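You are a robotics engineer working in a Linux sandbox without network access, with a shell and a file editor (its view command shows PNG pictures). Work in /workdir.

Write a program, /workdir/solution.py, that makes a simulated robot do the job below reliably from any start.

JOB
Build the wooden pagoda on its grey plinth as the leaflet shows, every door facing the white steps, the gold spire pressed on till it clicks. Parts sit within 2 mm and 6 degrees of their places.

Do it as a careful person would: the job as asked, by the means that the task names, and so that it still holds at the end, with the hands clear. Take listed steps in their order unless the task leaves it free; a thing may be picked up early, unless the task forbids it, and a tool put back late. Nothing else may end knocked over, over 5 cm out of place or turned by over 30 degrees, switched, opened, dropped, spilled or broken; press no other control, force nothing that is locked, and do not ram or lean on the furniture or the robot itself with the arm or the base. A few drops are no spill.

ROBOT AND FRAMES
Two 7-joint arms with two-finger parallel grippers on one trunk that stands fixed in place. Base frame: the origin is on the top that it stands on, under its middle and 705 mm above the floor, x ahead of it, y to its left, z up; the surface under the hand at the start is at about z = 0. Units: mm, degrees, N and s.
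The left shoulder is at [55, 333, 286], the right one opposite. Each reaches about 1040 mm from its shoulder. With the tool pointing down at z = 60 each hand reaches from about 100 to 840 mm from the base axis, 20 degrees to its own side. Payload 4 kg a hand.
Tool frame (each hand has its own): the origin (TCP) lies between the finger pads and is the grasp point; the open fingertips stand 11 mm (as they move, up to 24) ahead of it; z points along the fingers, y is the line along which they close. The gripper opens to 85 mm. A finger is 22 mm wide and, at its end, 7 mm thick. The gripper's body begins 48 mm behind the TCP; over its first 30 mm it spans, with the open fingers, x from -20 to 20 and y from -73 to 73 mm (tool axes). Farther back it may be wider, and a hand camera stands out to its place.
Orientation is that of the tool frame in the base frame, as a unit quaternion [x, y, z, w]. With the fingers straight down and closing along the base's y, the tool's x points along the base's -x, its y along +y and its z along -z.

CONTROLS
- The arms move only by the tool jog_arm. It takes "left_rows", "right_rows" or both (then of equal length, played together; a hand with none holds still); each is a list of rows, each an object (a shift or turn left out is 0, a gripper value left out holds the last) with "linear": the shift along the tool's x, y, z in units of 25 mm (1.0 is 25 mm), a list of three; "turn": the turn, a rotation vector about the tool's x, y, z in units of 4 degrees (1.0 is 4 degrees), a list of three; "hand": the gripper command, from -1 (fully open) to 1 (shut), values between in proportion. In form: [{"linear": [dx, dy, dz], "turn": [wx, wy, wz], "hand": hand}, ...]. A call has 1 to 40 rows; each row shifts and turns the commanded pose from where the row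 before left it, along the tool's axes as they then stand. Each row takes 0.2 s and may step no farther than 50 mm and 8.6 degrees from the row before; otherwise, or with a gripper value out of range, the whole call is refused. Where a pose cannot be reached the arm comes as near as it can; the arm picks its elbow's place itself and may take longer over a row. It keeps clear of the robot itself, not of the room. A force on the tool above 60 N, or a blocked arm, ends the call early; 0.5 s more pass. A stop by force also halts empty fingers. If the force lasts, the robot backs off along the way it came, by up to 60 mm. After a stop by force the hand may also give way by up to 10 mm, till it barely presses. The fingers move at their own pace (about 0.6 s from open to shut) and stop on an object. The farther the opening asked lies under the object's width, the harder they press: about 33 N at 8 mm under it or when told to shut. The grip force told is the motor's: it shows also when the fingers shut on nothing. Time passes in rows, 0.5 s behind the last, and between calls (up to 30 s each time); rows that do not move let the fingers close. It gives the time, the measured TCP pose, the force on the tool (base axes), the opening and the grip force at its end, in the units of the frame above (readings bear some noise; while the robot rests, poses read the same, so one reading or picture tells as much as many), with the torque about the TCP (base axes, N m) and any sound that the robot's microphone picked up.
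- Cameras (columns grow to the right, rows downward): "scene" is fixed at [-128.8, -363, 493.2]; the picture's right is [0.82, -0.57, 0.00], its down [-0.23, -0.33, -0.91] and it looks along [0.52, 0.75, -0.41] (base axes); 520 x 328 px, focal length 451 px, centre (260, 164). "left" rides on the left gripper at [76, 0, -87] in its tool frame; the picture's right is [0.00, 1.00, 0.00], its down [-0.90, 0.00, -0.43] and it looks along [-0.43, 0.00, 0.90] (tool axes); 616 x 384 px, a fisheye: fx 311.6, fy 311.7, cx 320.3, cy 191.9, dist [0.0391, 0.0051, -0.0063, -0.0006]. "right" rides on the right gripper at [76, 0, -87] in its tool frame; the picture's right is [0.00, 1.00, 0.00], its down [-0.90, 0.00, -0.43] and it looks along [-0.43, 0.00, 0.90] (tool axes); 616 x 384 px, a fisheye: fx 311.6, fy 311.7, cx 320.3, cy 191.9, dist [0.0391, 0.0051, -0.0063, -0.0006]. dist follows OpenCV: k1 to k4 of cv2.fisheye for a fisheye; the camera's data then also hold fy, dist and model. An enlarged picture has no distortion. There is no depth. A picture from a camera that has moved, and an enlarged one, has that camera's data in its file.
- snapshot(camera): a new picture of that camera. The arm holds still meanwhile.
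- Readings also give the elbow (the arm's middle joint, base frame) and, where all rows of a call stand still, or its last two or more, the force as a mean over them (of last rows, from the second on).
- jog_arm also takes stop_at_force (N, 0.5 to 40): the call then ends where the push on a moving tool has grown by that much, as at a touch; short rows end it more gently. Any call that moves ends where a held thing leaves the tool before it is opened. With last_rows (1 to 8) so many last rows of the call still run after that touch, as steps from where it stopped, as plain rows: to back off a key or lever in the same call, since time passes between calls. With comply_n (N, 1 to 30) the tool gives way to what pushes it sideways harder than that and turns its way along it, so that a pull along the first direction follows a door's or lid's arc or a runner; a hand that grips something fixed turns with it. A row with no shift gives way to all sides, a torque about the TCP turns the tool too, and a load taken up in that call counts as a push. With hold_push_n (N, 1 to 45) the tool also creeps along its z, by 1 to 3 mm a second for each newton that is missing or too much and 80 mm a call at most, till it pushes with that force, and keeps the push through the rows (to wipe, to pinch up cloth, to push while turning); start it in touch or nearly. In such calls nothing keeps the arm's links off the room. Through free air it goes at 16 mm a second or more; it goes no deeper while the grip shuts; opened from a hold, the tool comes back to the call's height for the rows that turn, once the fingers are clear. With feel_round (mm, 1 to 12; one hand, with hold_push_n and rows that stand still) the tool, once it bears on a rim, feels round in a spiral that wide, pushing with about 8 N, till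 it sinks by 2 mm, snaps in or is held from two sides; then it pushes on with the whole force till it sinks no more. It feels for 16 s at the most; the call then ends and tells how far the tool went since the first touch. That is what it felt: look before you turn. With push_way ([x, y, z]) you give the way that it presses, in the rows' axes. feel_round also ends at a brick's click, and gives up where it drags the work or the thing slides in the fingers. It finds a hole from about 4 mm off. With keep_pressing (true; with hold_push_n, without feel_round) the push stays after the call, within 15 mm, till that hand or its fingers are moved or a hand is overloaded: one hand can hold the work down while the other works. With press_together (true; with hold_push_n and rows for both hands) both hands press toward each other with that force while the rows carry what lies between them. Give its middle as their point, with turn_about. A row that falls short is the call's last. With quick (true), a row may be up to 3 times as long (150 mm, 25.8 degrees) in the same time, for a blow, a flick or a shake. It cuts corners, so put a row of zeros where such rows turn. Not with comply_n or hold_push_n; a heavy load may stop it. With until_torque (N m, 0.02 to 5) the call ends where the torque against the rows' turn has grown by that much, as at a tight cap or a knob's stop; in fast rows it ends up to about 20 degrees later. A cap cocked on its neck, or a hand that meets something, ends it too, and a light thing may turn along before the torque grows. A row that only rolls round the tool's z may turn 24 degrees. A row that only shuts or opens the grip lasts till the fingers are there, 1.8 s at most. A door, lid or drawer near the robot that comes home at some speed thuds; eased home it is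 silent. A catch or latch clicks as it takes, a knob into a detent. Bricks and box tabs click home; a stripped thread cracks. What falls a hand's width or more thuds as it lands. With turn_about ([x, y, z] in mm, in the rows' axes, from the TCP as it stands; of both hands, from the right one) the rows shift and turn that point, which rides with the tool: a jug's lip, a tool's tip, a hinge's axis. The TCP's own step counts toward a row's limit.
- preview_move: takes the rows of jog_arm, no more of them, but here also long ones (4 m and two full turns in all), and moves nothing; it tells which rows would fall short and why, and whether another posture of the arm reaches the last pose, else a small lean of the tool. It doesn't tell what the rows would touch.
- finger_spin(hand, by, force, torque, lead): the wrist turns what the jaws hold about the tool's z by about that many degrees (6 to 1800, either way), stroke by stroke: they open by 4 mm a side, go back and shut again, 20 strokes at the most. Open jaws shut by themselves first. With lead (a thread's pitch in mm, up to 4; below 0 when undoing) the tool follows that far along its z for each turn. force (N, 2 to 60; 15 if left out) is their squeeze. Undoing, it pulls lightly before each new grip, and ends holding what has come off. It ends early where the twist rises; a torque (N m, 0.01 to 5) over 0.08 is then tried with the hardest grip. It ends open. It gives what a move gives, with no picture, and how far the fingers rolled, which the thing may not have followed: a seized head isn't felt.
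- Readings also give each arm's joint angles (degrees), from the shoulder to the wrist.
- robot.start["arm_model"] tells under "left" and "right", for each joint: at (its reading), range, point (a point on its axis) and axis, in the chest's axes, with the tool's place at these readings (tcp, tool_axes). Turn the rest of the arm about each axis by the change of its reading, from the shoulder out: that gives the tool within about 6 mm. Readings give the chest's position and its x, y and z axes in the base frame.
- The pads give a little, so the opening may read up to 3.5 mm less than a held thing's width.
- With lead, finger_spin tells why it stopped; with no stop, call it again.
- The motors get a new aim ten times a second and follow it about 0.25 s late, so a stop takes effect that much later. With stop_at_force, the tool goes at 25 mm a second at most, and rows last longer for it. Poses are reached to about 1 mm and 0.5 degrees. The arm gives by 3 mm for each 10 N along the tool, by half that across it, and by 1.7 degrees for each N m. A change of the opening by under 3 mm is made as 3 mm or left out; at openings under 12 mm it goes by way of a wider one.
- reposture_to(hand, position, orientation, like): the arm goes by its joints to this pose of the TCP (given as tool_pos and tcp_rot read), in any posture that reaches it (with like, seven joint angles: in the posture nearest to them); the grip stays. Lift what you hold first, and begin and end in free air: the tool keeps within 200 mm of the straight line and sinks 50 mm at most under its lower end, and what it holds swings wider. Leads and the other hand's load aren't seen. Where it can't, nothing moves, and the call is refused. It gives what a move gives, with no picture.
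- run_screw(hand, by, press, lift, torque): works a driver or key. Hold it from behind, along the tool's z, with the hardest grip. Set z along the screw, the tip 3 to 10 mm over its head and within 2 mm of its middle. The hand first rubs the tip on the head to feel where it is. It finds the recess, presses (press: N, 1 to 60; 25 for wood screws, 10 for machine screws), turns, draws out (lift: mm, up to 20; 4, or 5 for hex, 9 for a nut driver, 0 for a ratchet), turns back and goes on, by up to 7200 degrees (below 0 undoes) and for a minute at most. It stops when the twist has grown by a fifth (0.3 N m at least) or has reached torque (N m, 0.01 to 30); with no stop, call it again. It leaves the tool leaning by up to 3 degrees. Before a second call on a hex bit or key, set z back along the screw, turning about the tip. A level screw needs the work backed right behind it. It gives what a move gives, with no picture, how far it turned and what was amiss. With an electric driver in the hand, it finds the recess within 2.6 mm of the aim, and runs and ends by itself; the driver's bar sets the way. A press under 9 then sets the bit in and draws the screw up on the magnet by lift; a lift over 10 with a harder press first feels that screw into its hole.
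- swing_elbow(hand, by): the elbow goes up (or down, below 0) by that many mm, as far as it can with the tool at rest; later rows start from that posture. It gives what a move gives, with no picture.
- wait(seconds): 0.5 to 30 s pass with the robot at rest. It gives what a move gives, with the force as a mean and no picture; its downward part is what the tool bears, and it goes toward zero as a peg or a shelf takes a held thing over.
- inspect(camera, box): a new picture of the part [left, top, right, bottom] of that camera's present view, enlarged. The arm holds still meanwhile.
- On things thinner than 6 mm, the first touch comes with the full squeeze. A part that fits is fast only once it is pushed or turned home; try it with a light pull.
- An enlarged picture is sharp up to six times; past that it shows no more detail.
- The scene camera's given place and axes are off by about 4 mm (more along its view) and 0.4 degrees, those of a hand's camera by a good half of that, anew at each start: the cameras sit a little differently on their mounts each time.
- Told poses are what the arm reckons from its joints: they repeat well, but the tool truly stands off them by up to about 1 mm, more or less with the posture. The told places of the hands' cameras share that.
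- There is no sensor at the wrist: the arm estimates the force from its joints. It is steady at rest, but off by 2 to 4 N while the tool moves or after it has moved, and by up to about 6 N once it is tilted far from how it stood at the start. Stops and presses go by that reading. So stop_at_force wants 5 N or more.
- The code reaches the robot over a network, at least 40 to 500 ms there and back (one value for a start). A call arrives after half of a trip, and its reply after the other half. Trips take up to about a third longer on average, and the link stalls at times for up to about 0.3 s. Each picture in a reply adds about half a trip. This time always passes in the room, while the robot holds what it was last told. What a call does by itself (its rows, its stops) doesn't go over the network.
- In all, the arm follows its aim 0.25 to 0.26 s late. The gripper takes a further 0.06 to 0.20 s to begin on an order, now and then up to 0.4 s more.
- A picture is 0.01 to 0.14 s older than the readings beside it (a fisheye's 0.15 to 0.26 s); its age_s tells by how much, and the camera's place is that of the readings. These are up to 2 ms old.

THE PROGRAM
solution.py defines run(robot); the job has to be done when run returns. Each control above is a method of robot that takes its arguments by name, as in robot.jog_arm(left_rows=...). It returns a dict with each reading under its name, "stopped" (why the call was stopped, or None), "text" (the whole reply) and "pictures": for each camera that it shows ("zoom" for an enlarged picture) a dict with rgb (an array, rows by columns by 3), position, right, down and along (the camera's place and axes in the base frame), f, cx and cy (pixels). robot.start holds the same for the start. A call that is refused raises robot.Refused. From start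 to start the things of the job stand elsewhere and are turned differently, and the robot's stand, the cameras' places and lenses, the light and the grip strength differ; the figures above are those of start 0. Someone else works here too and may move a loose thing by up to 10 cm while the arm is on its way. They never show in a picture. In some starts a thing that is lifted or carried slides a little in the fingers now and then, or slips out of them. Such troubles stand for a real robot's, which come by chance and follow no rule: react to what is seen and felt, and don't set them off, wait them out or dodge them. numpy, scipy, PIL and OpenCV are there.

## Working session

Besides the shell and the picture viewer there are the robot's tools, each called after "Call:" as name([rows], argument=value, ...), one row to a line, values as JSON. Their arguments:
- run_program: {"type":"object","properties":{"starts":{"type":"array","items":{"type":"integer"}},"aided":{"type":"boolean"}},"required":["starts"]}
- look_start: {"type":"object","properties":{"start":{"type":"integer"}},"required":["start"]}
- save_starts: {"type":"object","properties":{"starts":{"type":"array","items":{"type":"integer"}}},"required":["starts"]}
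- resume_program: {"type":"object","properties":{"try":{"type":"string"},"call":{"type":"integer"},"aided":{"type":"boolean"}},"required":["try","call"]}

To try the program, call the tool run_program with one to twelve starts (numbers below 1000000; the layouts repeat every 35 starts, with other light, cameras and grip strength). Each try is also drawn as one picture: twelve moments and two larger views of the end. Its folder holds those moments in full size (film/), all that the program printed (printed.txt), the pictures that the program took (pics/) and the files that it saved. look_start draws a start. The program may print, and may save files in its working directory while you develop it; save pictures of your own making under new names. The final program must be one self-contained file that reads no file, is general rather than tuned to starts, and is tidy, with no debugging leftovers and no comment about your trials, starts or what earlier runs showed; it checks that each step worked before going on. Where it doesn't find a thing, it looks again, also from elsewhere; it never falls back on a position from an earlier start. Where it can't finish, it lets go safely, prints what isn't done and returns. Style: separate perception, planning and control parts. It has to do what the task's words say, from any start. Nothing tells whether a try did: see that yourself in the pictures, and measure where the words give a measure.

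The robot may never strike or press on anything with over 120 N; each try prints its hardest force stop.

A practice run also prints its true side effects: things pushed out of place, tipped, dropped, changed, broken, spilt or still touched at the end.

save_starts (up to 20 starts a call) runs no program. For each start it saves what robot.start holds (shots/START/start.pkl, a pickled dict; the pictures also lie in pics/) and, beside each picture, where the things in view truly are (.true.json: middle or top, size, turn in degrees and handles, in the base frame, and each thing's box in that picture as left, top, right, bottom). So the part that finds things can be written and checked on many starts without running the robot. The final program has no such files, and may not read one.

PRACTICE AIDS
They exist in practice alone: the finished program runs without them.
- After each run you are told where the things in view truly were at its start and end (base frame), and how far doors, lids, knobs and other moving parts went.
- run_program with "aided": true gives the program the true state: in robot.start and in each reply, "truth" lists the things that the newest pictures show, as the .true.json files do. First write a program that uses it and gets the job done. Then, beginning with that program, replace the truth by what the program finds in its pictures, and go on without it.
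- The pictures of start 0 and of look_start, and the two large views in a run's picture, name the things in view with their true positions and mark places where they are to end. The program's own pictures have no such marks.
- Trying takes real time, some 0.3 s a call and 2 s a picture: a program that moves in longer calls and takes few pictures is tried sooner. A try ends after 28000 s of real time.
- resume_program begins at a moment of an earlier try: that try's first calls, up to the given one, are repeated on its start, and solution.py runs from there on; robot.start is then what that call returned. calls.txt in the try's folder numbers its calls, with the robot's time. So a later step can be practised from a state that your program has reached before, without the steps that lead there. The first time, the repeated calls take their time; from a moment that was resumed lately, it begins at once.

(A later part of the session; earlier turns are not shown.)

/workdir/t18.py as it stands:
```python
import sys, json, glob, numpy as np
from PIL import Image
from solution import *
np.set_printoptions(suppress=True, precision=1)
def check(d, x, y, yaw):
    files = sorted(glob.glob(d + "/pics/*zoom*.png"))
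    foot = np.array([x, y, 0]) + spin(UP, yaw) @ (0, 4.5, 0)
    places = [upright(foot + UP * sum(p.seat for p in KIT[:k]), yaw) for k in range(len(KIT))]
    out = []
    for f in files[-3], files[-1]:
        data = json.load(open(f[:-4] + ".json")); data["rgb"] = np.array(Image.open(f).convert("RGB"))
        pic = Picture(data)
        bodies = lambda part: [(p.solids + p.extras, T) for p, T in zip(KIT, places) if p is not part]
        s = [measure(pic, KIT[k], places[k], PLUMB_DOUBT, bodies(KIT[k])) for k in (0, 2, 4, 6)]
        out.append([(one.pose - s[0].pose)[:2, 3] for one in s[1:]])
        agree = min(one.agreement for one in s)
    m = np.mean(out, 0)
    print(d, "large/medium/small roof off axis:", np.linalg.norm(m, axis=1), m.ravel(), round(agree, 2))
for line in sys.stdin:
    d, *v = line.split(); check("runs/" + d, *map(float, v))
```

Call:
run_program(starts=[1045,1046,1047,1048,1049,1050,1051,1052,1053,1054,1055,1056])

```text
start 1045: the program ran to its end; ended at 374 s after 254 calls; force stops 0; side effects: none; picture: runs/035_start1045/film.png
truly, at the start (base frame, mm): pagoda plinth middle [226.0, 483.0, 17.0], turned -1.0 degrees; large pagoda storey middle [182.0, 702.0, 28.0], turned -7.0 degrees; large pagoda roof middle [257.0, 826.0, 24.0], turned -81.0 degrees; medium pagoda storey middle [183.0, 328.0, 28.0], turned -168.0 degrees; medium pagoda roof middle [285.0, 296.0, 24.0], turned -89.0 degrees; small pagoda storey middle [189.0, 245.0, 28.0], turned -100.0 degrees; small pagoda roof middle [282.0, 697.0, 24.0], turned -79.0 degrees; pagoda spire middle [163.0, 796.0, 26.0], turned -87.0 degrees; leaflet middle [508.0, 469.0, 133.0], turned -81.0 degrees; shape sorter lid middle [413.0, -65.0, 89.0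], turned to -0.0 degrees (shut 0.0, open 115.0); yellow stacking ring middle [450.0, 125.0, 61.0], turned -90.0 degrees; shape sorter box middle [415.0, -65.0, 43.0], turned -90.0 degrees; orange stacking ring middle [450.0, 125.0, 43.0], turned -90.0 degrees; red cube block middle [280.0, 10.0, 16.0], turned -90.0 degrees; red stacking ring middle [450.0, 125.0, 25.0], turned -90.0 degrees; ring stacker middle [450.0, 125.0, 72.0], turned -90.0 degrees
truly, at the end (base frame, mm): pagoda plinth middle [226.0, 484.0, 17.0], turned -1.0 degrees; large pagoda storey middle [226.0, 488.0, 46.0], turned -1.0 degrees; large pagoda roof middle [226.0, 489.0, 76.0], turned -91.0 degrees; medium pagoda storey middle [227.0, 489.0, 106.0], turned -1.0 degrees; medium pagoda roof middle [227.0, 489.0, 136.0], turned -1.0 degrees; small pagoda storey middle [227.0, 489.0, 166.0], turned 0.0 degrees; small pagoda roof middle [227.0, 488.0, 196.0], turned -180.0 degrees; pagoda spire middle [227.0, 488.0, 226.0], turned -140.0 degrees
truly, parts that move: shape sorter lid turns from 0 (shut) to 115 (open) degrees: -0 at the start, -0 to -0 on the way, -0 at the end; music box crank turns from 0 (shut) to 360 (open) degrees: -0 at the start, -0 to -0 on the way, -0 at the end; music box drum turns from 0 (shut) to 360 (open) degrees: -0 at the start, -0 to -0 on the way, -0 at the end; small spray bottle trigger turns from 0 (shut) to 20 (open) degrees: -0 at the start, -0 to -0 on the way, -0 at the end; left birch drawer slides from 0 (shut) to 304 (open) mm: 0 at the start, 0 to 0 on the way, 0 at the end
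The pagoda is built.

start 1046: the program ran to its end; ended at 448 s after 263 calls; force stops 0; side effects: none; picture: runs/035_start1046/film.png
truly, at the start (base frame, mm): pagoda plinth middle [203.0, -93.0, 17.0], turned 120.0 degrees; large pagoda storey middle [183.0, 121.0, 28.0], turned -12.0 degrees; large pagoda roof middle [269.0, 238.0, 24.0], turned -86.0 degrees; medium pagoda storey middle [175.0, -260.0, 28.0], turned -165.0 degrees; medium pagoda roof middle [279.0, -288.0, 24.0], turned -86.0 degrees; small pagoda storey middle [185.0, -343.0, 28.0], turned -97.0 degrees; small pagoda roof middle [282.0, 108.0, 24.0], turned -84.0 degrees; pagoda spire middle [172.0, 217.0, 26.0], turned -92.0 degrees; leaflet middle [524.0, -155.0, 133.0], turned -91.0 degrees; yellow stacking ring middle [450.0, -475.0, 61.0], turned -90.0 degrees; orange stacking ring middle [450.0, -475.0, 43.0], turned -90.0 degrees; red stacking ring middle [450.0, -475.0, 25.0], turned -90.0 degrees; ring stacker middle [450.0, -475.0, 72.0], turned -90.0 degrees; teal fish ball middle [428.0, 234.0, 52.0], turned -90.0 degrees; green and orange spiky ball middle [529.0, 219.0, 59.0], turned 11.0 degrees; green stacking ring middle [315.0, -465.0, 9.0], turned -90.0 degrees
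truly, at the end (base frame, mm): pagoda plinth middle [204.0, -94.0, 17.0], turned 120.0 degrees; large pagoda storey middle [200.0, -96.0, 46.0], turned 120.0 degrees; large pagoda roof middle [200.0, -96.0, 76.0], turned -149.0 degrees; medium pagoda storey middle [200.0, -96.0, 106.0], turned 121.0 degrees; medium pagoda roof middle [200.0, -97.0, 136.0], turned -149.0 degrees; small pagoda storey middle [200.0, -97.0, 166.0], turned 121.0 degrees; small pagoda roof middle [200.0, -97.0, 196.0], turned -59.0 degrees; pagoda spire middle [200.0, -97.0, 226.0], turned -107.0 degrees; curtain middle [482.0, 494.0, 681.0], its own corners [[750.0, 534.0, 9.0], [255.0, 390.0, 9.0], [290.0, 404.0, 1655.0], [743.0, 535.0, 1655.0]], 2% lying open
truly, parts that move: shape sorter lid turns from 0 (shut) to 115 (open) degrees: -0 at the start, -0 to -0 on the way, -0 at the end
Setback: the fingers met something on their way to the medium roof.
The pagoda is built.

start 1047: the program ran to its end; ended at 432 s after 247 calls; force stops 0; side effects: none; picture: runs/035_start1047/film.png
truly, at the start (base frame, mm): pagoda plinth middle [302.0, -61.0, 17.0], turned -42.0 degrees; large pagoda storey middle [237.0, 148.0, 28.0], turned -15.0 degrees; large pagoda roof middle [329.0, 260.0, 24.0], turned -89.0 degrees; medium pagoda storey middle [262.0, -219.0, 28.0], turned -169.0 degrees; medium pagoda roof middle [364.0, -253.0, 24.0], turned -90.0 degrees; small pagoda storey middle [266.0, -303.0, 28.0], turned -101.0 degrees; small pagoda roof middle [336.0, 129.0, 24.0], turned -87.0 degrees; pagoda spire middle [231.0, 243.0, 26.0], turned -95.0 degrees; teal fish ball middle [478.0, 284.0, 52.0], turned -90.0 degrees; leaflet middle [577.0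, -124.0, 133.0], turned -88.0 degrees; green and orange spiky ball middle [579.0, 269.0, 59.0], turned 11.0 degrees; wooden play tray middle [292.0, 198.0, 7.0], turned -95.0 degrees; clear scalloped dish middle [531.0, 308.0, 15.0], turned -90.0 degrees; pink and blue spiky ball middle [535.0, 369.0, 59.0], turned 13.0 degrees; grey plush raccoon middle [719.0, 226.0, 90.0]; wooden play tray middle [320.0, -256.0, 7.0], turned -87.0 degrees
truly, at the end (base frame, mm): pagoda plinth middle [302.0, -64.0, 17.0], turned -43.0 degrees; large pagoda storey middle [305.0, -60.0, 46.0], turned -42.0 degrees; large pagoda roof middle [305.0, -60.0, 76.0], turned -132.0 degrees; medium pagoda storey middle [305.0, -60.0, 106.0], turned -42.0 degrees; medium pagoda roof middle [305.0, -60.0, 136.0], turned -42.0 degrees; small pagoda storey middle [305.0, -60.0, 166.0], turned -42.0 degrees; small pagoda roof middle [304.0, -60.0, 196.0], turned -132.0 degrees; pagoda spire middle [304.0, -60.0, 226.0], turned -133.0 degrees; curtain middle [532.0, 544.0, 681.0], its own corners [[800.0, 584.0, 9.0], [304.0, 438.0, 9.0], [340.0, 454.0, 1655.0], [793.0, 585.0, 1655.0]], 2% lying open
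The pagoda is built.

start 1048: the program ran to its end; ended at 421 s after 229 calls; force stops 0; side effects: none; picture: runs/035_start1048/film.png
truly, at the start (base frame, mm): pagoda plinth middle [354.0, 460.0, 17.0], turned -172.0 degrees; large pagoda storey middle [217.0, 691.0, 28.0], turned -19.0 degrees; large pagoda roof middle [317.0, 796.0, 24.0], turned -93.0 degrees; medium pagoda storey middle [240.0, 295.0, 28.0], turned -177.0 degrees; medium pagoda roof middle [336.0, 247.0, 24.0], turned -98.0 degrees; small pagoda storey middle [233.0, 211.0, 28.0], turned -109.0 degrees; small pagoda roof middle [314.0, 665.0, 24.0], turned -91.0 degrees; pagoda spire middle [218.0, 787.0, 26.0], turned -99.0 degrees; yellow stacking ring middle [500.0, 75.0, 61.0], turned -90.0 degrees; shape sorter lid middle [463.0, -115.0, 89.0], turned to -0.0 degrees (shut 0.0, open 115.0); orange stacking ring middle [500.0, 75.0, 43.0], turned -90.0 degrees; green stacking ring middle [365.0, 85.0, 9.0], turned -90.0 degrees; red stacking ring middle [500.0, 75.0, 25.0], turned -90.0 degrees; wooden play tray middle [275.0, 737.0, 7.0], turned -99.0 degrees; blue stacking ring middle [285.0, 30.0, 9.0], turned -90.0 degrees; red cube block middle [330.0, -40.0, 16.0], turned -90.0 degrees
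truly, at the end (base frame, mm): pagoda plinth middle [354.0, 460.0, 17.0], turned -172.0 degrees; large pagoda storey middle [355.0, 455.0, 46.0], turned -172.0 degrees; large pagoda roof middle [356.0, 455.0, 76.0], turned -82.0 degrees; medium pagoda storey middle [356.0, 456.0, 106.0], turned -172.0 degrees; medium pagoda roof middle [356.0, 456.0, 136.0], turned -82.0 degrees; small pagoda storey middle [356.0, 456.0, 166.0], turned -173.0 degrees; small pagoda roof middle [356.0, 456.0, 196.0], turned -173.0 degrees; pagoda spire middle [356.0, 456.0, 226.0], turned -119.0 degrees
truly, parts that move: shape sorter lid turns from 0 (shut) to 115 (open) degrees: -0 at the start, -0 to -0 on the way, -0 at the end; music box crank turns from 0 (shut) to 360 (open) degrees: -0 at the start, -0 to -0 on the way, -0 at the end; music box drum turns from 0 (shut) to 360 (open) degrees: -0 at the start, -0 to -0 on the way, -0 at the end; small spray bottle trigger turns from 0 (shut) to 20 (open) degrees: -0 at the start, -0 to -0 on the way, -0 at the end
The pagoda is built.

start 1049: the program ran to its end; ended at 408 s after 233 calls; force stops 0; side effects: none; picture: runs/035_start1049/film.png
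truly, at the start (base frame, mm): pagoda plinth middle [282.0, 473.0, 17.0], turned 155.0 degrees; large pagoda storey middle [235.0, 694.0, 28.0], turned -6.0 degrees; large pagoda roof middle [309.0, 818.0, 24.0], turned -80.0 degrees; medium pagoda storey middle [247.0, 314.0, 28.0], turned -171.0 degrees; medium pagoda roof middle [348.0, 276.0, 24.0], turned -92.0 degrees; small pagoda storey middle [249.0, 230.0, 28.0], turned -103.0 degrees; small pagoda roof middle [335.0, 690.0, 24.0], turned -78.0 degrees; pagoda spire middle [215.0, 788.0, 26.0], turned -86.0 degrees; shape sorter lid middle [463.0, -65.0, 89.0], turned to -0.0 degrees (shut 0.0, open 115.0); leaflet middle [559.0, 424.0, 133.0], turned -80.0 degrees; red cube block middle [330.0, 10.0, 16.0], turned -90.0 degrees; yellow stacking ring middle [500.0, 125.0, 61.0], turned -90.0 degrees; blue cylinder block middle [308.0, -43.0, 19.0], turned -73.0 degrees; shape sorter box middle [465.0, -65.0, 43.0], turned -90.0 degrees; orange stacking ring middle [500.0, 125.0, 43.0], turned -90.0 degrees; yellow triangle block middle [335.0, -93.0, 19.0], turned -56.0 degrees
truly, at the end (base frame, mm): pagoda plinth middle [282.0, 473.0, 17.0], turned 155.0 degrees; large pagoda storey middle [280.0, 469.0, 46.0], turned 155.0 degrees; large pagoda roof middle [280.0, 469.0, 76.0], turned -25.0 degrees; medium pagoda storey middle [280.0, 469.0, 106.0], turned 155.0 degrees; medium pagoda roof middle [280.0, 470.0, 136.0], turned -25.0 degrees; small pagoda storey middle [280.0, 470.0, 166.0], turned 155.0 degrees; small pagoda roof middle [280.0, 470.0, 196.0], turned -25.0 degrees; pagoda spire middle [280.0, 470.0, 226.0], turned -111.0 degrees
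truly, parts that move: shape sorter lid turns from 0 (shut) to 115 (open) degrees: -0 at the start, -0 to -0 on the way, -0 at the end; music box drum turns from 0 (shut) to 360 (open) degrees: -0 at the start, -0 to -0 on the way, -0 at the end; music box crank turns from 0 (shut) to 360 (open) degrees: -0 at the start, -0 to -0 on the way, -0 at the end; left birch drawer slides from 0 (shut) to 304 (open) mm: 0 at the start, 0 to 0 on the way, 0 at the end
The pagoda is built.

start 1050: the program ran to its end; ended at 359 s after 235 calls; force stops 0; side effects: none; picture: runs/035_start1050/film.png
truly, at the start (base frame, mm): pagoda plinth middle [318.0, 366.0, 17.0], turned -15.0 degrees; large pagoda storey middle [179.0, 549.0, 28.0], turned 2.0 degrees; large pagoda roof middle [235.0, 683.0, 24.0], turned -72.0 degrees; medium pagoda storey middle [182.0, 201.0, 28.0], turned -166.0 degrees; medium pagoda roof middle [286.0, 172.0, 24.0], turned -87.0 degrees; small pagoda storey middle [191.0, 118.0, 28.0], turned -98.0 degrees; small pagoda roof middle [279.0, 560.0, 24.0], turned -70.0 degrees; pagoda spire middle [146.0, 639.0, 26.0], turned -78.0 degrees; yellow stacking ring middle [450.0, -25.0, 61.0], turned -90.0 degrees; orange stacking ring middle [450.0, -25.0, 43.0], turned -90.0 degrees; red stacking ring middle [450.0, -25.0, 25.0], turned -90.0 degrees; ring stacker middle [450.0, -25.0, 72.0], turned -90.0 degrees; green stacking ring middle [315.0, -15.0, 9.0], turned -90.0 degrees; shape sorter lid middle [413.0, -215.0, 89.0], turned to -0.0 degrees (shut 0.0, open 115.0); blue stacking ring middle [235.0, -70.0, 9.0], turned -90.0 degrees; red cube block middle [280.0, -140.0, 16.0], turned -90.0 degrees
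truly, at the end (base frame, mm): pagoda plinth middle [317.0, 365.0, 17.0], turned -16.0 degrees; large pagoda storey middle [318.0, 370.0, 46.0], turned -15.0 degrees; large pagoda roof middle [318.0, 370.0, 76.0], turned 165.0 degrees; medium pagoda storey middle [318.0, 371.0, 106.0], turned -15.0 degrees; medium pagoda roof middle [318.0, 371.0, 136.0], turned -105.0 degrees; small pagoda storey middle [318.0, 371.0, 166.0], turned -15.0 degrees; small pagoda roof middle [318.0, 371.0, 196.0], turned -105.0 degrees; pagoda spire middle [318.0, 371.0, 226.0], turned -153.0 degrees
truly, parts that move: shape sorter lid turns from 0 (shut) to 115 (open) degrees: -0 at the start, -0 to -0 on the way, -0 at the end; top grey drawer slides from 0 (shut) to 296 (open) mm: 0 at the start, 0 to 0 on the way, 0 at the end; middle grey drawer slides from 0 (shut) to 296 (open) mm: 0 at the start, 0 to 0 on the way, 0 at the end; left birch drawer slides from 0 (shut) to 304 (open) mm: 0 at the start, 0 to 0 on the way, 0 at the end
The pagoda is built.

start 1051: the program ran to its end; ended at 439 s after 250 calls; force stops 0; side effects: none; picture: runs/035_start1051/film.png
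truly, at the start (base frame, mm): pagoda plinth middle [310.0, -35.0, 17.0], turned 61.0 degrees; large pagoda storey middle [213.0, 199.0, 28.0], turned -14.0 degrees; large pagoda roof middle [304.0, 313.0, 24.0], turned -88.0 degrees; medium pagoda storey middle [260.0, -227.0, 28.0], turned -172.0 degrees; medium pagoda roof middle [360.0, -267.0, 24.0], turned -93.0 degrees; small pagoda storey middle [260.0, -311.0, 28.0], turned -104.0 degrees; small pagoda roof middle [312.0, 182.0, 24.0], turned -86.0 degrees; pagoda spire middle [206.0, 295.0, 26.0], turned -94.0 degrees; teal fish ball middle [478.0, 284.0, 52.0], turned -90.0 degrees; green and orange spiky ball middle [579.0, 269.0, 59.0], turned 11.0 degrees; pink and blue spiky ball middle [535.0, 369.0, 59.0], turned 13.0 degrees; leaflet middle [602.0, -125.0, 133.0], turned -87.0 degrees; wooden play tray middle [267.0, 250.0, 7.0], turned -94.0 degrees; clear scalloped dish middle [531.0, 308.0, 15.0], turned -90.0 degrees; wooden play tray middle [316.0, -267.0, 7.0], turned -90.0 degrees; grey plush raccoon middle [719.0, 226.0, 90.0]
truly, at the end (base frame, mm): pagoda plinth middle [308.0, -36.0, 17.0], turned 61.0 degrees; large pagoda storey middle [304.0, -34.0, 46.0], turned 61.0 degrees; large pagoda roof middle [304.0, -34.0, 76.0], turned -29.0 degrees; medium pagoda storey middle [304.0, -33.0, 106.0], turned 61.0 degrees; medium pagoda roof middle [304.0, -33.0, 136.0], turned -29.0 degrees; small pagoda storey middle [304.0, -33.0, 166.0], turned 61.0 degrees; small pagoda roof middle [304.0, -33.0, 196.0], turned -119.0 degrees; pagoda spire middle [304.0, -33.0, 226.0], turned -62.0 degrees; curtain middle [532.0, 544.0, 681.0], its own corners [[800.0, 584.0, 9.0], [304.0, 438.0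, 9.0], [340.0, 454.0, 1655.0], [793.0, 585.0, 1655.0]], 2% lying open
The pagoda is built.

start 1052: the program ran to its end; ended at 393 s after 229 calls; force stops 0; side effects: none; picture: runs/035_start1052/film.png
truly, at the start (base frame, mm): pagoda plinth middle [203.0, 488.0, 17.0], turned -162.0 degrees; large pagoda storey middle [190.0, 712.0, 28.0], turned -14.0 degrees; large pagoda roof middle [280.0, 826.0, 24.0], turned -88.0 degrees; medium pagoda storey middle [199.0, 337.0, 28.0], turned -176.0 degrees; medium pagoda roof middle [296.0, 290.0, 24.0], turned -97.0 degrees; small pagoda storey middle [193.0, 253.0, 28.0], turned -108.0 degrees; small pagoda roof middle [289.0, 695.0, 24.0], turned -86.0 degrees; pagoda spire middle [182.0, 808.0, 26.0], turned -94.0 degrees; shape sorter lid middle [413.0, -65.0, 89.0], turned to -0.0 degrees (shut 0.0, open 115.0); yellow stacking ring middle [450.0, 125.0, 61.0], turned -90.0 degrees; orange stacking ring middle [450.0, 125.0, 43.0], turned -90.0 degrees; red stacking ring middle [450.0, 125.0, 25.0], turned -90.0 degrees; ring stacker middle [450.0, 125.0, 72.0], turned -90.0 degrees; shape sorter box middle [415.0, -65.0, 43.0], turned -90.0 degrees; red cube block middle [280.0, 10.0, 16.0], turned -90.0 degrees; green stacking ring middle [315.0, 135.0, 9.0], turned -90.0 degrees
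truly, at the end (base frame, mm): pagoda plinth middle [203.0, 488.0, 17.0], turned -162.0 degrees; large pagoda storey middle [205.0, 484.0, 46.0], turned -162.0 degrees; large pagoda roof middle [205.0, 484.0, 76.0], turned -72.0 degrees; medium pagoda storey middle [205.0, 484.0, 106.0], turned -162.0 degrees; medium pagoda roof middle [205.0, 484.0, 136.0], turned -72.0 degrees; small pagoda storey middle [205.0, 484.0, 166.0], turned -162.0 degrees; small pagoda roof middle [205.0, 483.0, 196.0], turned -162.0 degrees; pagoda spire middle [205.0, 483.0, 226.0], turned -133.0 degrees
truly, parts that move: shape sorter lid turns from 0 (shut) to 115 (open) degrees: -0 at the start, -0 to -0 on the way, -0 at the end; music box crank turns from 0 (shut) to 360 (open) degrees: -0 at the start, -0 to -0 on the way, -0 at the end; music box drum turns from 0 (shut) to 360 (open) degrees: -0 at the start, -0 to -0 on the way, -0 at the end; small spray bottle trigger turns from 0 (shut) to 20 (open) degrees: -0 at the start, -0 to -0 on the way, -0 at the end; left birch drawer slides from 0 (shut) to 304 (open) mm: 0 at the start, 0 to 0 on the way, 0 at the end
The pagoda is built.

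start 1053: the program ran to its end; ended at 438 s after 252 calls; force stops 0; side effects: none; picture: runs/035_start1053/film.png
truly, at the start (base frame, mm): pagoda plinth middle [226.0, 309.0, 17.0], turned -66.0 degrees; large pagoda storey middle [227.0, 585.0, 28.0], turned -17.0 degrees; large pagoda roof middle [324.0, 693.0, 24.0], turned -91.0 degrees; medium pagoda storey middle [237.0, 165.0, 28.0], turned -172.0 degrees; medium pagoda roof middle [337.0, 125.0, 24.0], turned -93.0 degrees; small pagoda storey middle [237.0, 81.0, 28.0], turned -104.0 degrees; small pagoda roof middle [325.0, 562.0, 24.0], turned -89.0 degrees; pagoda spire middle [226.0, 681.0, 26.0], turned -97.0 degrees; yellow stacking ring middle [500.0, -25.0, 61.0], turned -90.0 degrees; wooden play tray middle [284.0, 633.0, 7.0], turned -97.0 degrees; orange stacking ring middle [500.0, -25.0, 43.0], turned -90.0 degrees; green stacking ring middle [365.0, -15.0, 9.0], turned -90.0 degrees; wooden play tray middle [293.0, 125.0, 7.0], turned -90.0 degrees; red stacking ring middle [500.0, -25.0, 25.0], turned -90.0 degrees; ring stacker middle [500.0, -25.0, 72.0], turned -90.0 degrees; blue stacking ring middle [285.0, -70.0, 9.0], turned -90.0 degrees
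truly, at the end (base frame, mm): pagoda plinth middle [227.0, 310.0, 17.0], turned -65.0 degrees; large pagoda storey middle [231.0, 312.0, 46.0], turned -65.0 degrees; large pagoda roof middle [231.0, 312.0, 76.0], turned -65.0 degrees; medium pagoda storey middle [231.0, 312.0, 106.0], turned -65.0 degrees; medium pagoda roof middle [231.0, 312.0, 136.0], turned -65.0 degrees; small pagoda storey middle [231.0, 312.0, 166.0], turned -65.0 degrees; small pagoda roof middle [231.0, 312.0, 196.0], turned -155.0 degrees; pagoda spire middle [231.0, 312.0, 226.0], turned -154.0 degrees
truly, parts that move: shape sorter lid turns from 0 (shut) to 115 (open) degrees: -0 at the start, -0 to -0 on the way, -0 at the end; top grey drawer slides from 0 (shut) to 296 (open) mm: 0 at the start, 0 to 0 on the way, 0 at the end
Setback: the small roof is not between the fingers.
The pagoda is built.

start 1054: the program ran to its end; ended at 329 s after 215 calls; force stops 0; side effects: none; picture: runs/035_start1054/film.png
truly, at the start (base frame, mm): pagoda plinth middle [376.0, 478.0, 17.0], turned 0.0 degrees; large pagoda storey middle [243.0, 655.0, 28.0], turned -10.0 degrees; large pagoda roof middle [325.0, 775.0, 24.0], turned -84.0 degrees; medium pagoda storey middle [240.0, 271.0, 28.0], turned -156.0 degrees; medium pagoda roof middle [347.0, 261.0, 24.0], turned -77.0 degrees; small pagoda storey middle [264.0, 191.0, 28.0], turned -88.0 degrees; small pagoda roof middle [343.0, 645.0, 24.0], turned -82.0 degrees; pagoda spire middle [229.0, 750.0, 26.0], turned -90.0 degrees; yellow stacking ring middle [500.0, 75.0, 61.0], turned -90.0 degrees; orange stacking ring middle [500.0, 75.0, 43.0], turned -90.0 degrees; red stacking ring middle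 [500.0, 75.0, 25.0], turned -90.0 degrees; ring stacker middle [500.0, 75.0, 72.0], turned -90.0 degrees; shape sorter lid middle [463.0, -115.0, 89.0], turned to -0.0 degrees (shut 0.0, open 115.0); wooden play tray middle [293.0, 710.0, 7.0], turned -90.0 degrees; green stacking ring middle [365.0, 85.0, 9.0], turned -90.0 degrees; red cube block middle [330.0, -40.0, 16.0], turned -90.0 degrees
truly, at the end (base frame, mm): pagoda plinth middle [376.0, 478.0, 17.0], turned 0.0 degrees; large pagoda storey middle [377.0, 483.0, 46.0], turned 0.0 degrees; large pagoda roof middle [377.0, 483.0, 76.0], turned -90.0 degrees; medium pagoda storey middle [377.0, 483.0, 106.0], turned 0.0 degrees; medium pagoda roof middle [377.0, 483.0, 136.0], turned -90.0 degrees; small pagoda storey middle [377.0, 483.0, 166.0], turned 0.0 degrees; small pagoda roof middle [377.0, 483.0, 196.0], turned -91.0 degrees; pagoda spire middle [377.0, 483.0, 226.0], turned -119.0 degrees
truly, parts that move: shape sorter lid turns from 0 (shut) to 115 (open) degrees: -0 at the start, -0 to -0 on the way, -0 at the end; music box crank turns from 0 (shut) to 360 (open) degrees: -0 at the start, -0 to -0 on the way, -0 at the end; music box drum turns from 0 (shut) to 360 (open) degrees: -0 at the start, -0 to -0 on the way, -0 at the end
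The pagoda is built.

start 1055: the program ran to its end; ended at 368 s after 214 calls; force stops 0; side effects: none; picture: runs/035_start1055/film.png
truly, at the start (base frame, mm): pagoda plinth middle [236.0, 397.0, 17.0], turned 123.0 degrees; large pagoda storey middle [246.0, 588.0, 28.0], turned -8.0 degrees; large pagoda roof middle [325.0, 710.0, 24.0], turned -82.0 degrees; medium pagoda storey middle [235.0, 221.0, 28.0], turned -168.0 degrees; medium pagoda roof middle [338.0, 189.0, 24.0], turned -89.0 degrees; small pagoda storey middle [242.0, 137.0, 28.0], turned -100.0 degrees; small pagoda roof middle [346.0, 581.0, 24.0], turned -80.0 degrees; pagoda spire middle [230.0, 683.0, 26.0], turned -88.0 degrees; wooden play tray middle [295.0, 645.0, 7.0], turned -88.0 degrees; yellow stacking ring middle [500.0, 25.0, 61.0], turned -90.0 degrees; orange stacking ring middle [500.0, 25.0, 43.0], turned -90.0 degrees; green stacking ring middle [365.0, 35.0, 9.0], turned -90.0 degrees; teal fish ball middle [478.0, 734.0, 52.0], turned -90.0 degrees; red stacking ring middle [500.0, 25.0, 25.0], turned -90.0 degrees; shape sorter lid middle [463.0, -165.0, 89.0], turned to -0.0 degrees (shut 0.0, open 115.0); ring stacker middle [500.0, 25.0, 72.0], turned -90.0 degrees
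truly, at the end (base frame, mm): pagoda plinth middle [236.0, 397.0, 17.0], turned 123.0 degrees; large pagoda storey middle [233.0, 395.0, 46.0], turned 123.0 degrees; large pagoda roof middle [233.0, 395.0, 76.0], turned -58.0 degrees; medium pagoda storey middle [233.0, 395.0, 106.0], turned 122.0 degrees; medium pagoda roof middle [233.0, 395.0, 136.0], turned -58.0 degrees; small pagoda storey middle [233.0, 395.0, 166.0], turned 122.0 degrees; small pagoda roof middle [233.0, 395.0, 196.0], turned -58.0 degrees; pagoda spire middle [233.0, 395.0, 226.0], turned -114.0 degrees
truly, parts that move: shape sorter lid turns from 0 (shut) to 115 (open) degrees: -0 at the start, -0 to -0 on the way, -0 at the end; left birch drawer slides from 0 (shut) to 304 (open) mm: 0 at the start, 0 to 0 on the way, 0 at the end
The pagoda is built.

start 1056: the program ran to its end; ended at 498 s after 263 calls; force stops 0; side effects: none; picture: runs/035_start1056/film.png
truly, at the start (base frame, mm): pagoda plinth middle [323.0, -86.0, 17.0], turned 89.0 degrees; large pagoda storey middle [229.0, 195.0, 28.0], turned -15.0 degrees; large pagoda roof middle [321.0, 308.0, 24.0], turned -89.0 degrees; medium pagoda storey middle [253.0, -230.0, 28.0], turned -174.0 degrees; medium pagoda roof middle [351.0, -274.0, 24.0], turned -95.0 degrees; small pagoda storey middle [249.0, -314.0, 28.0], turned -106.0 degrees; small pagoda roof middle [328.0, 177.0, 24.0], turned -87.0 degrees; pagoda spire middle [224.0, 291.0, 26.0], turned -95.0 degrees; leaflet middle [603.0, -118.0, 133.0], turned -84.0 degrees; yellow stacking ring middle [500.0, -425.0, 61.0], turned -90.0 degrees; orange stacking ring middle [500.0, -425.0, 43.0], turned -90.0 degrees; red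 stacking ring middle [500.0, -425.0, 25.0], turned -90.0 degrees; ring stacker middle [500.0, -425.0, 72.0], turned -90.0 degrees; teal fish ball middle [478.0, 284.0, 52.0], turned -90.0 degrees; wooden play tray middle [307.0, -272.0, 7.0], turned -92.0 degrees; green stacking ring middle [365.0, -415.0, 9.0], turned -90.0 degrees
truly, at the end (base frame, mm): pagoda plinth middle [323.0, -86.0, 17.0], turned 89.0 degrees; large pagoda storey middle [319.0, -86.0, 46.0], turned 89.0 degrees; large pagoda roof middle [318.0, -86.0, 76.0], turned -91.0 degrees; medium pagoda storey middle [318.0, -86.0, 106.0], turned 89.0 degrees; medium pagoda roof middle [318.0, -86.0, 136.0], turned -91.0 degrees; small pagoda storey middle [318.0, -86.0, 166.0], turned 89.0 degrees; small pagoda roof middle [319.0, -87.0, 196.0], turned 179.0 degrees; pagoda spire middle [319.0, -87.0, 226.0], turned -156.0 degrees; curtain middle [532.0, 544.0, 681.0], its own corners [[800.0, 584.0, 9.0], [304.0, 438.0, 9.0], [340.0, 454.0, 1655.0], [793.0, 585.0, 1655.0]], 2% lying open
Setback: the small storey is not between the fingers.
The pagoda is built.
```

```bash
cd /workdir; python t18.py <<'E' | cut -c1-75
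035_start1045 226 484 -1
035_start1046 204 -94 120
035_start1047 302 -64 -43
035_start1048 354 460 -172
035_start1049 282 473 155
035_start1050 317 365 -16
035_start1051 308 -36 61
035_start1052 203 488 -162
035_start1053 227 310 -65
035_start1054 376 478 0
035_start1055 236 397 123
035_start1056 323 -86 89
E
```

```text
runs/035_start1045 large/medium/small roof off axis: [0.6 0.7 0.8] [-0.2  0
runs/035_start1046 large/medium/small roof off axis: [0.3 0.7 1. ] [-0.  -0
runs/035_start1047 large/medium/small roof off axis: [0.8 0.2 0.7] [ 0.8  0
runs/035_start1048 large/medium/small roof off axis: [0.5 1.3 0.7] [ 0.5 -0
runs/035_start1049 large/medium/small roof off axis: [1.5 1.1 1.5] [-0.9  1
runs/035_start1050 large/medium/small roof off axis: [0.5 1.1 0.5] [-0.2  0
runs/035_start1051 large/medium/small roof off axis: [0.6 0.7 0.9] [0.3 0.5
runs/035_start1052 large/medium/small roof off axis: [0.8 0.8 0.3] [ 0.5  0
runs/035_start1053 large/medium/small roof off axis: [0.5 0.7 0.2] [-0.5  0
runs/035_start1054 large/medium/small roof off axis: [0.4 1.4 0.9] [ 0.4  0
runs/035_start1055 large/medium/small roof off axis: [0.6 0.9 0.9] [ 0.6 -0
runs/035_start1056 large/medium/small roof off axis: [0.8 0.7 0.8] [-0.4 -0
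```

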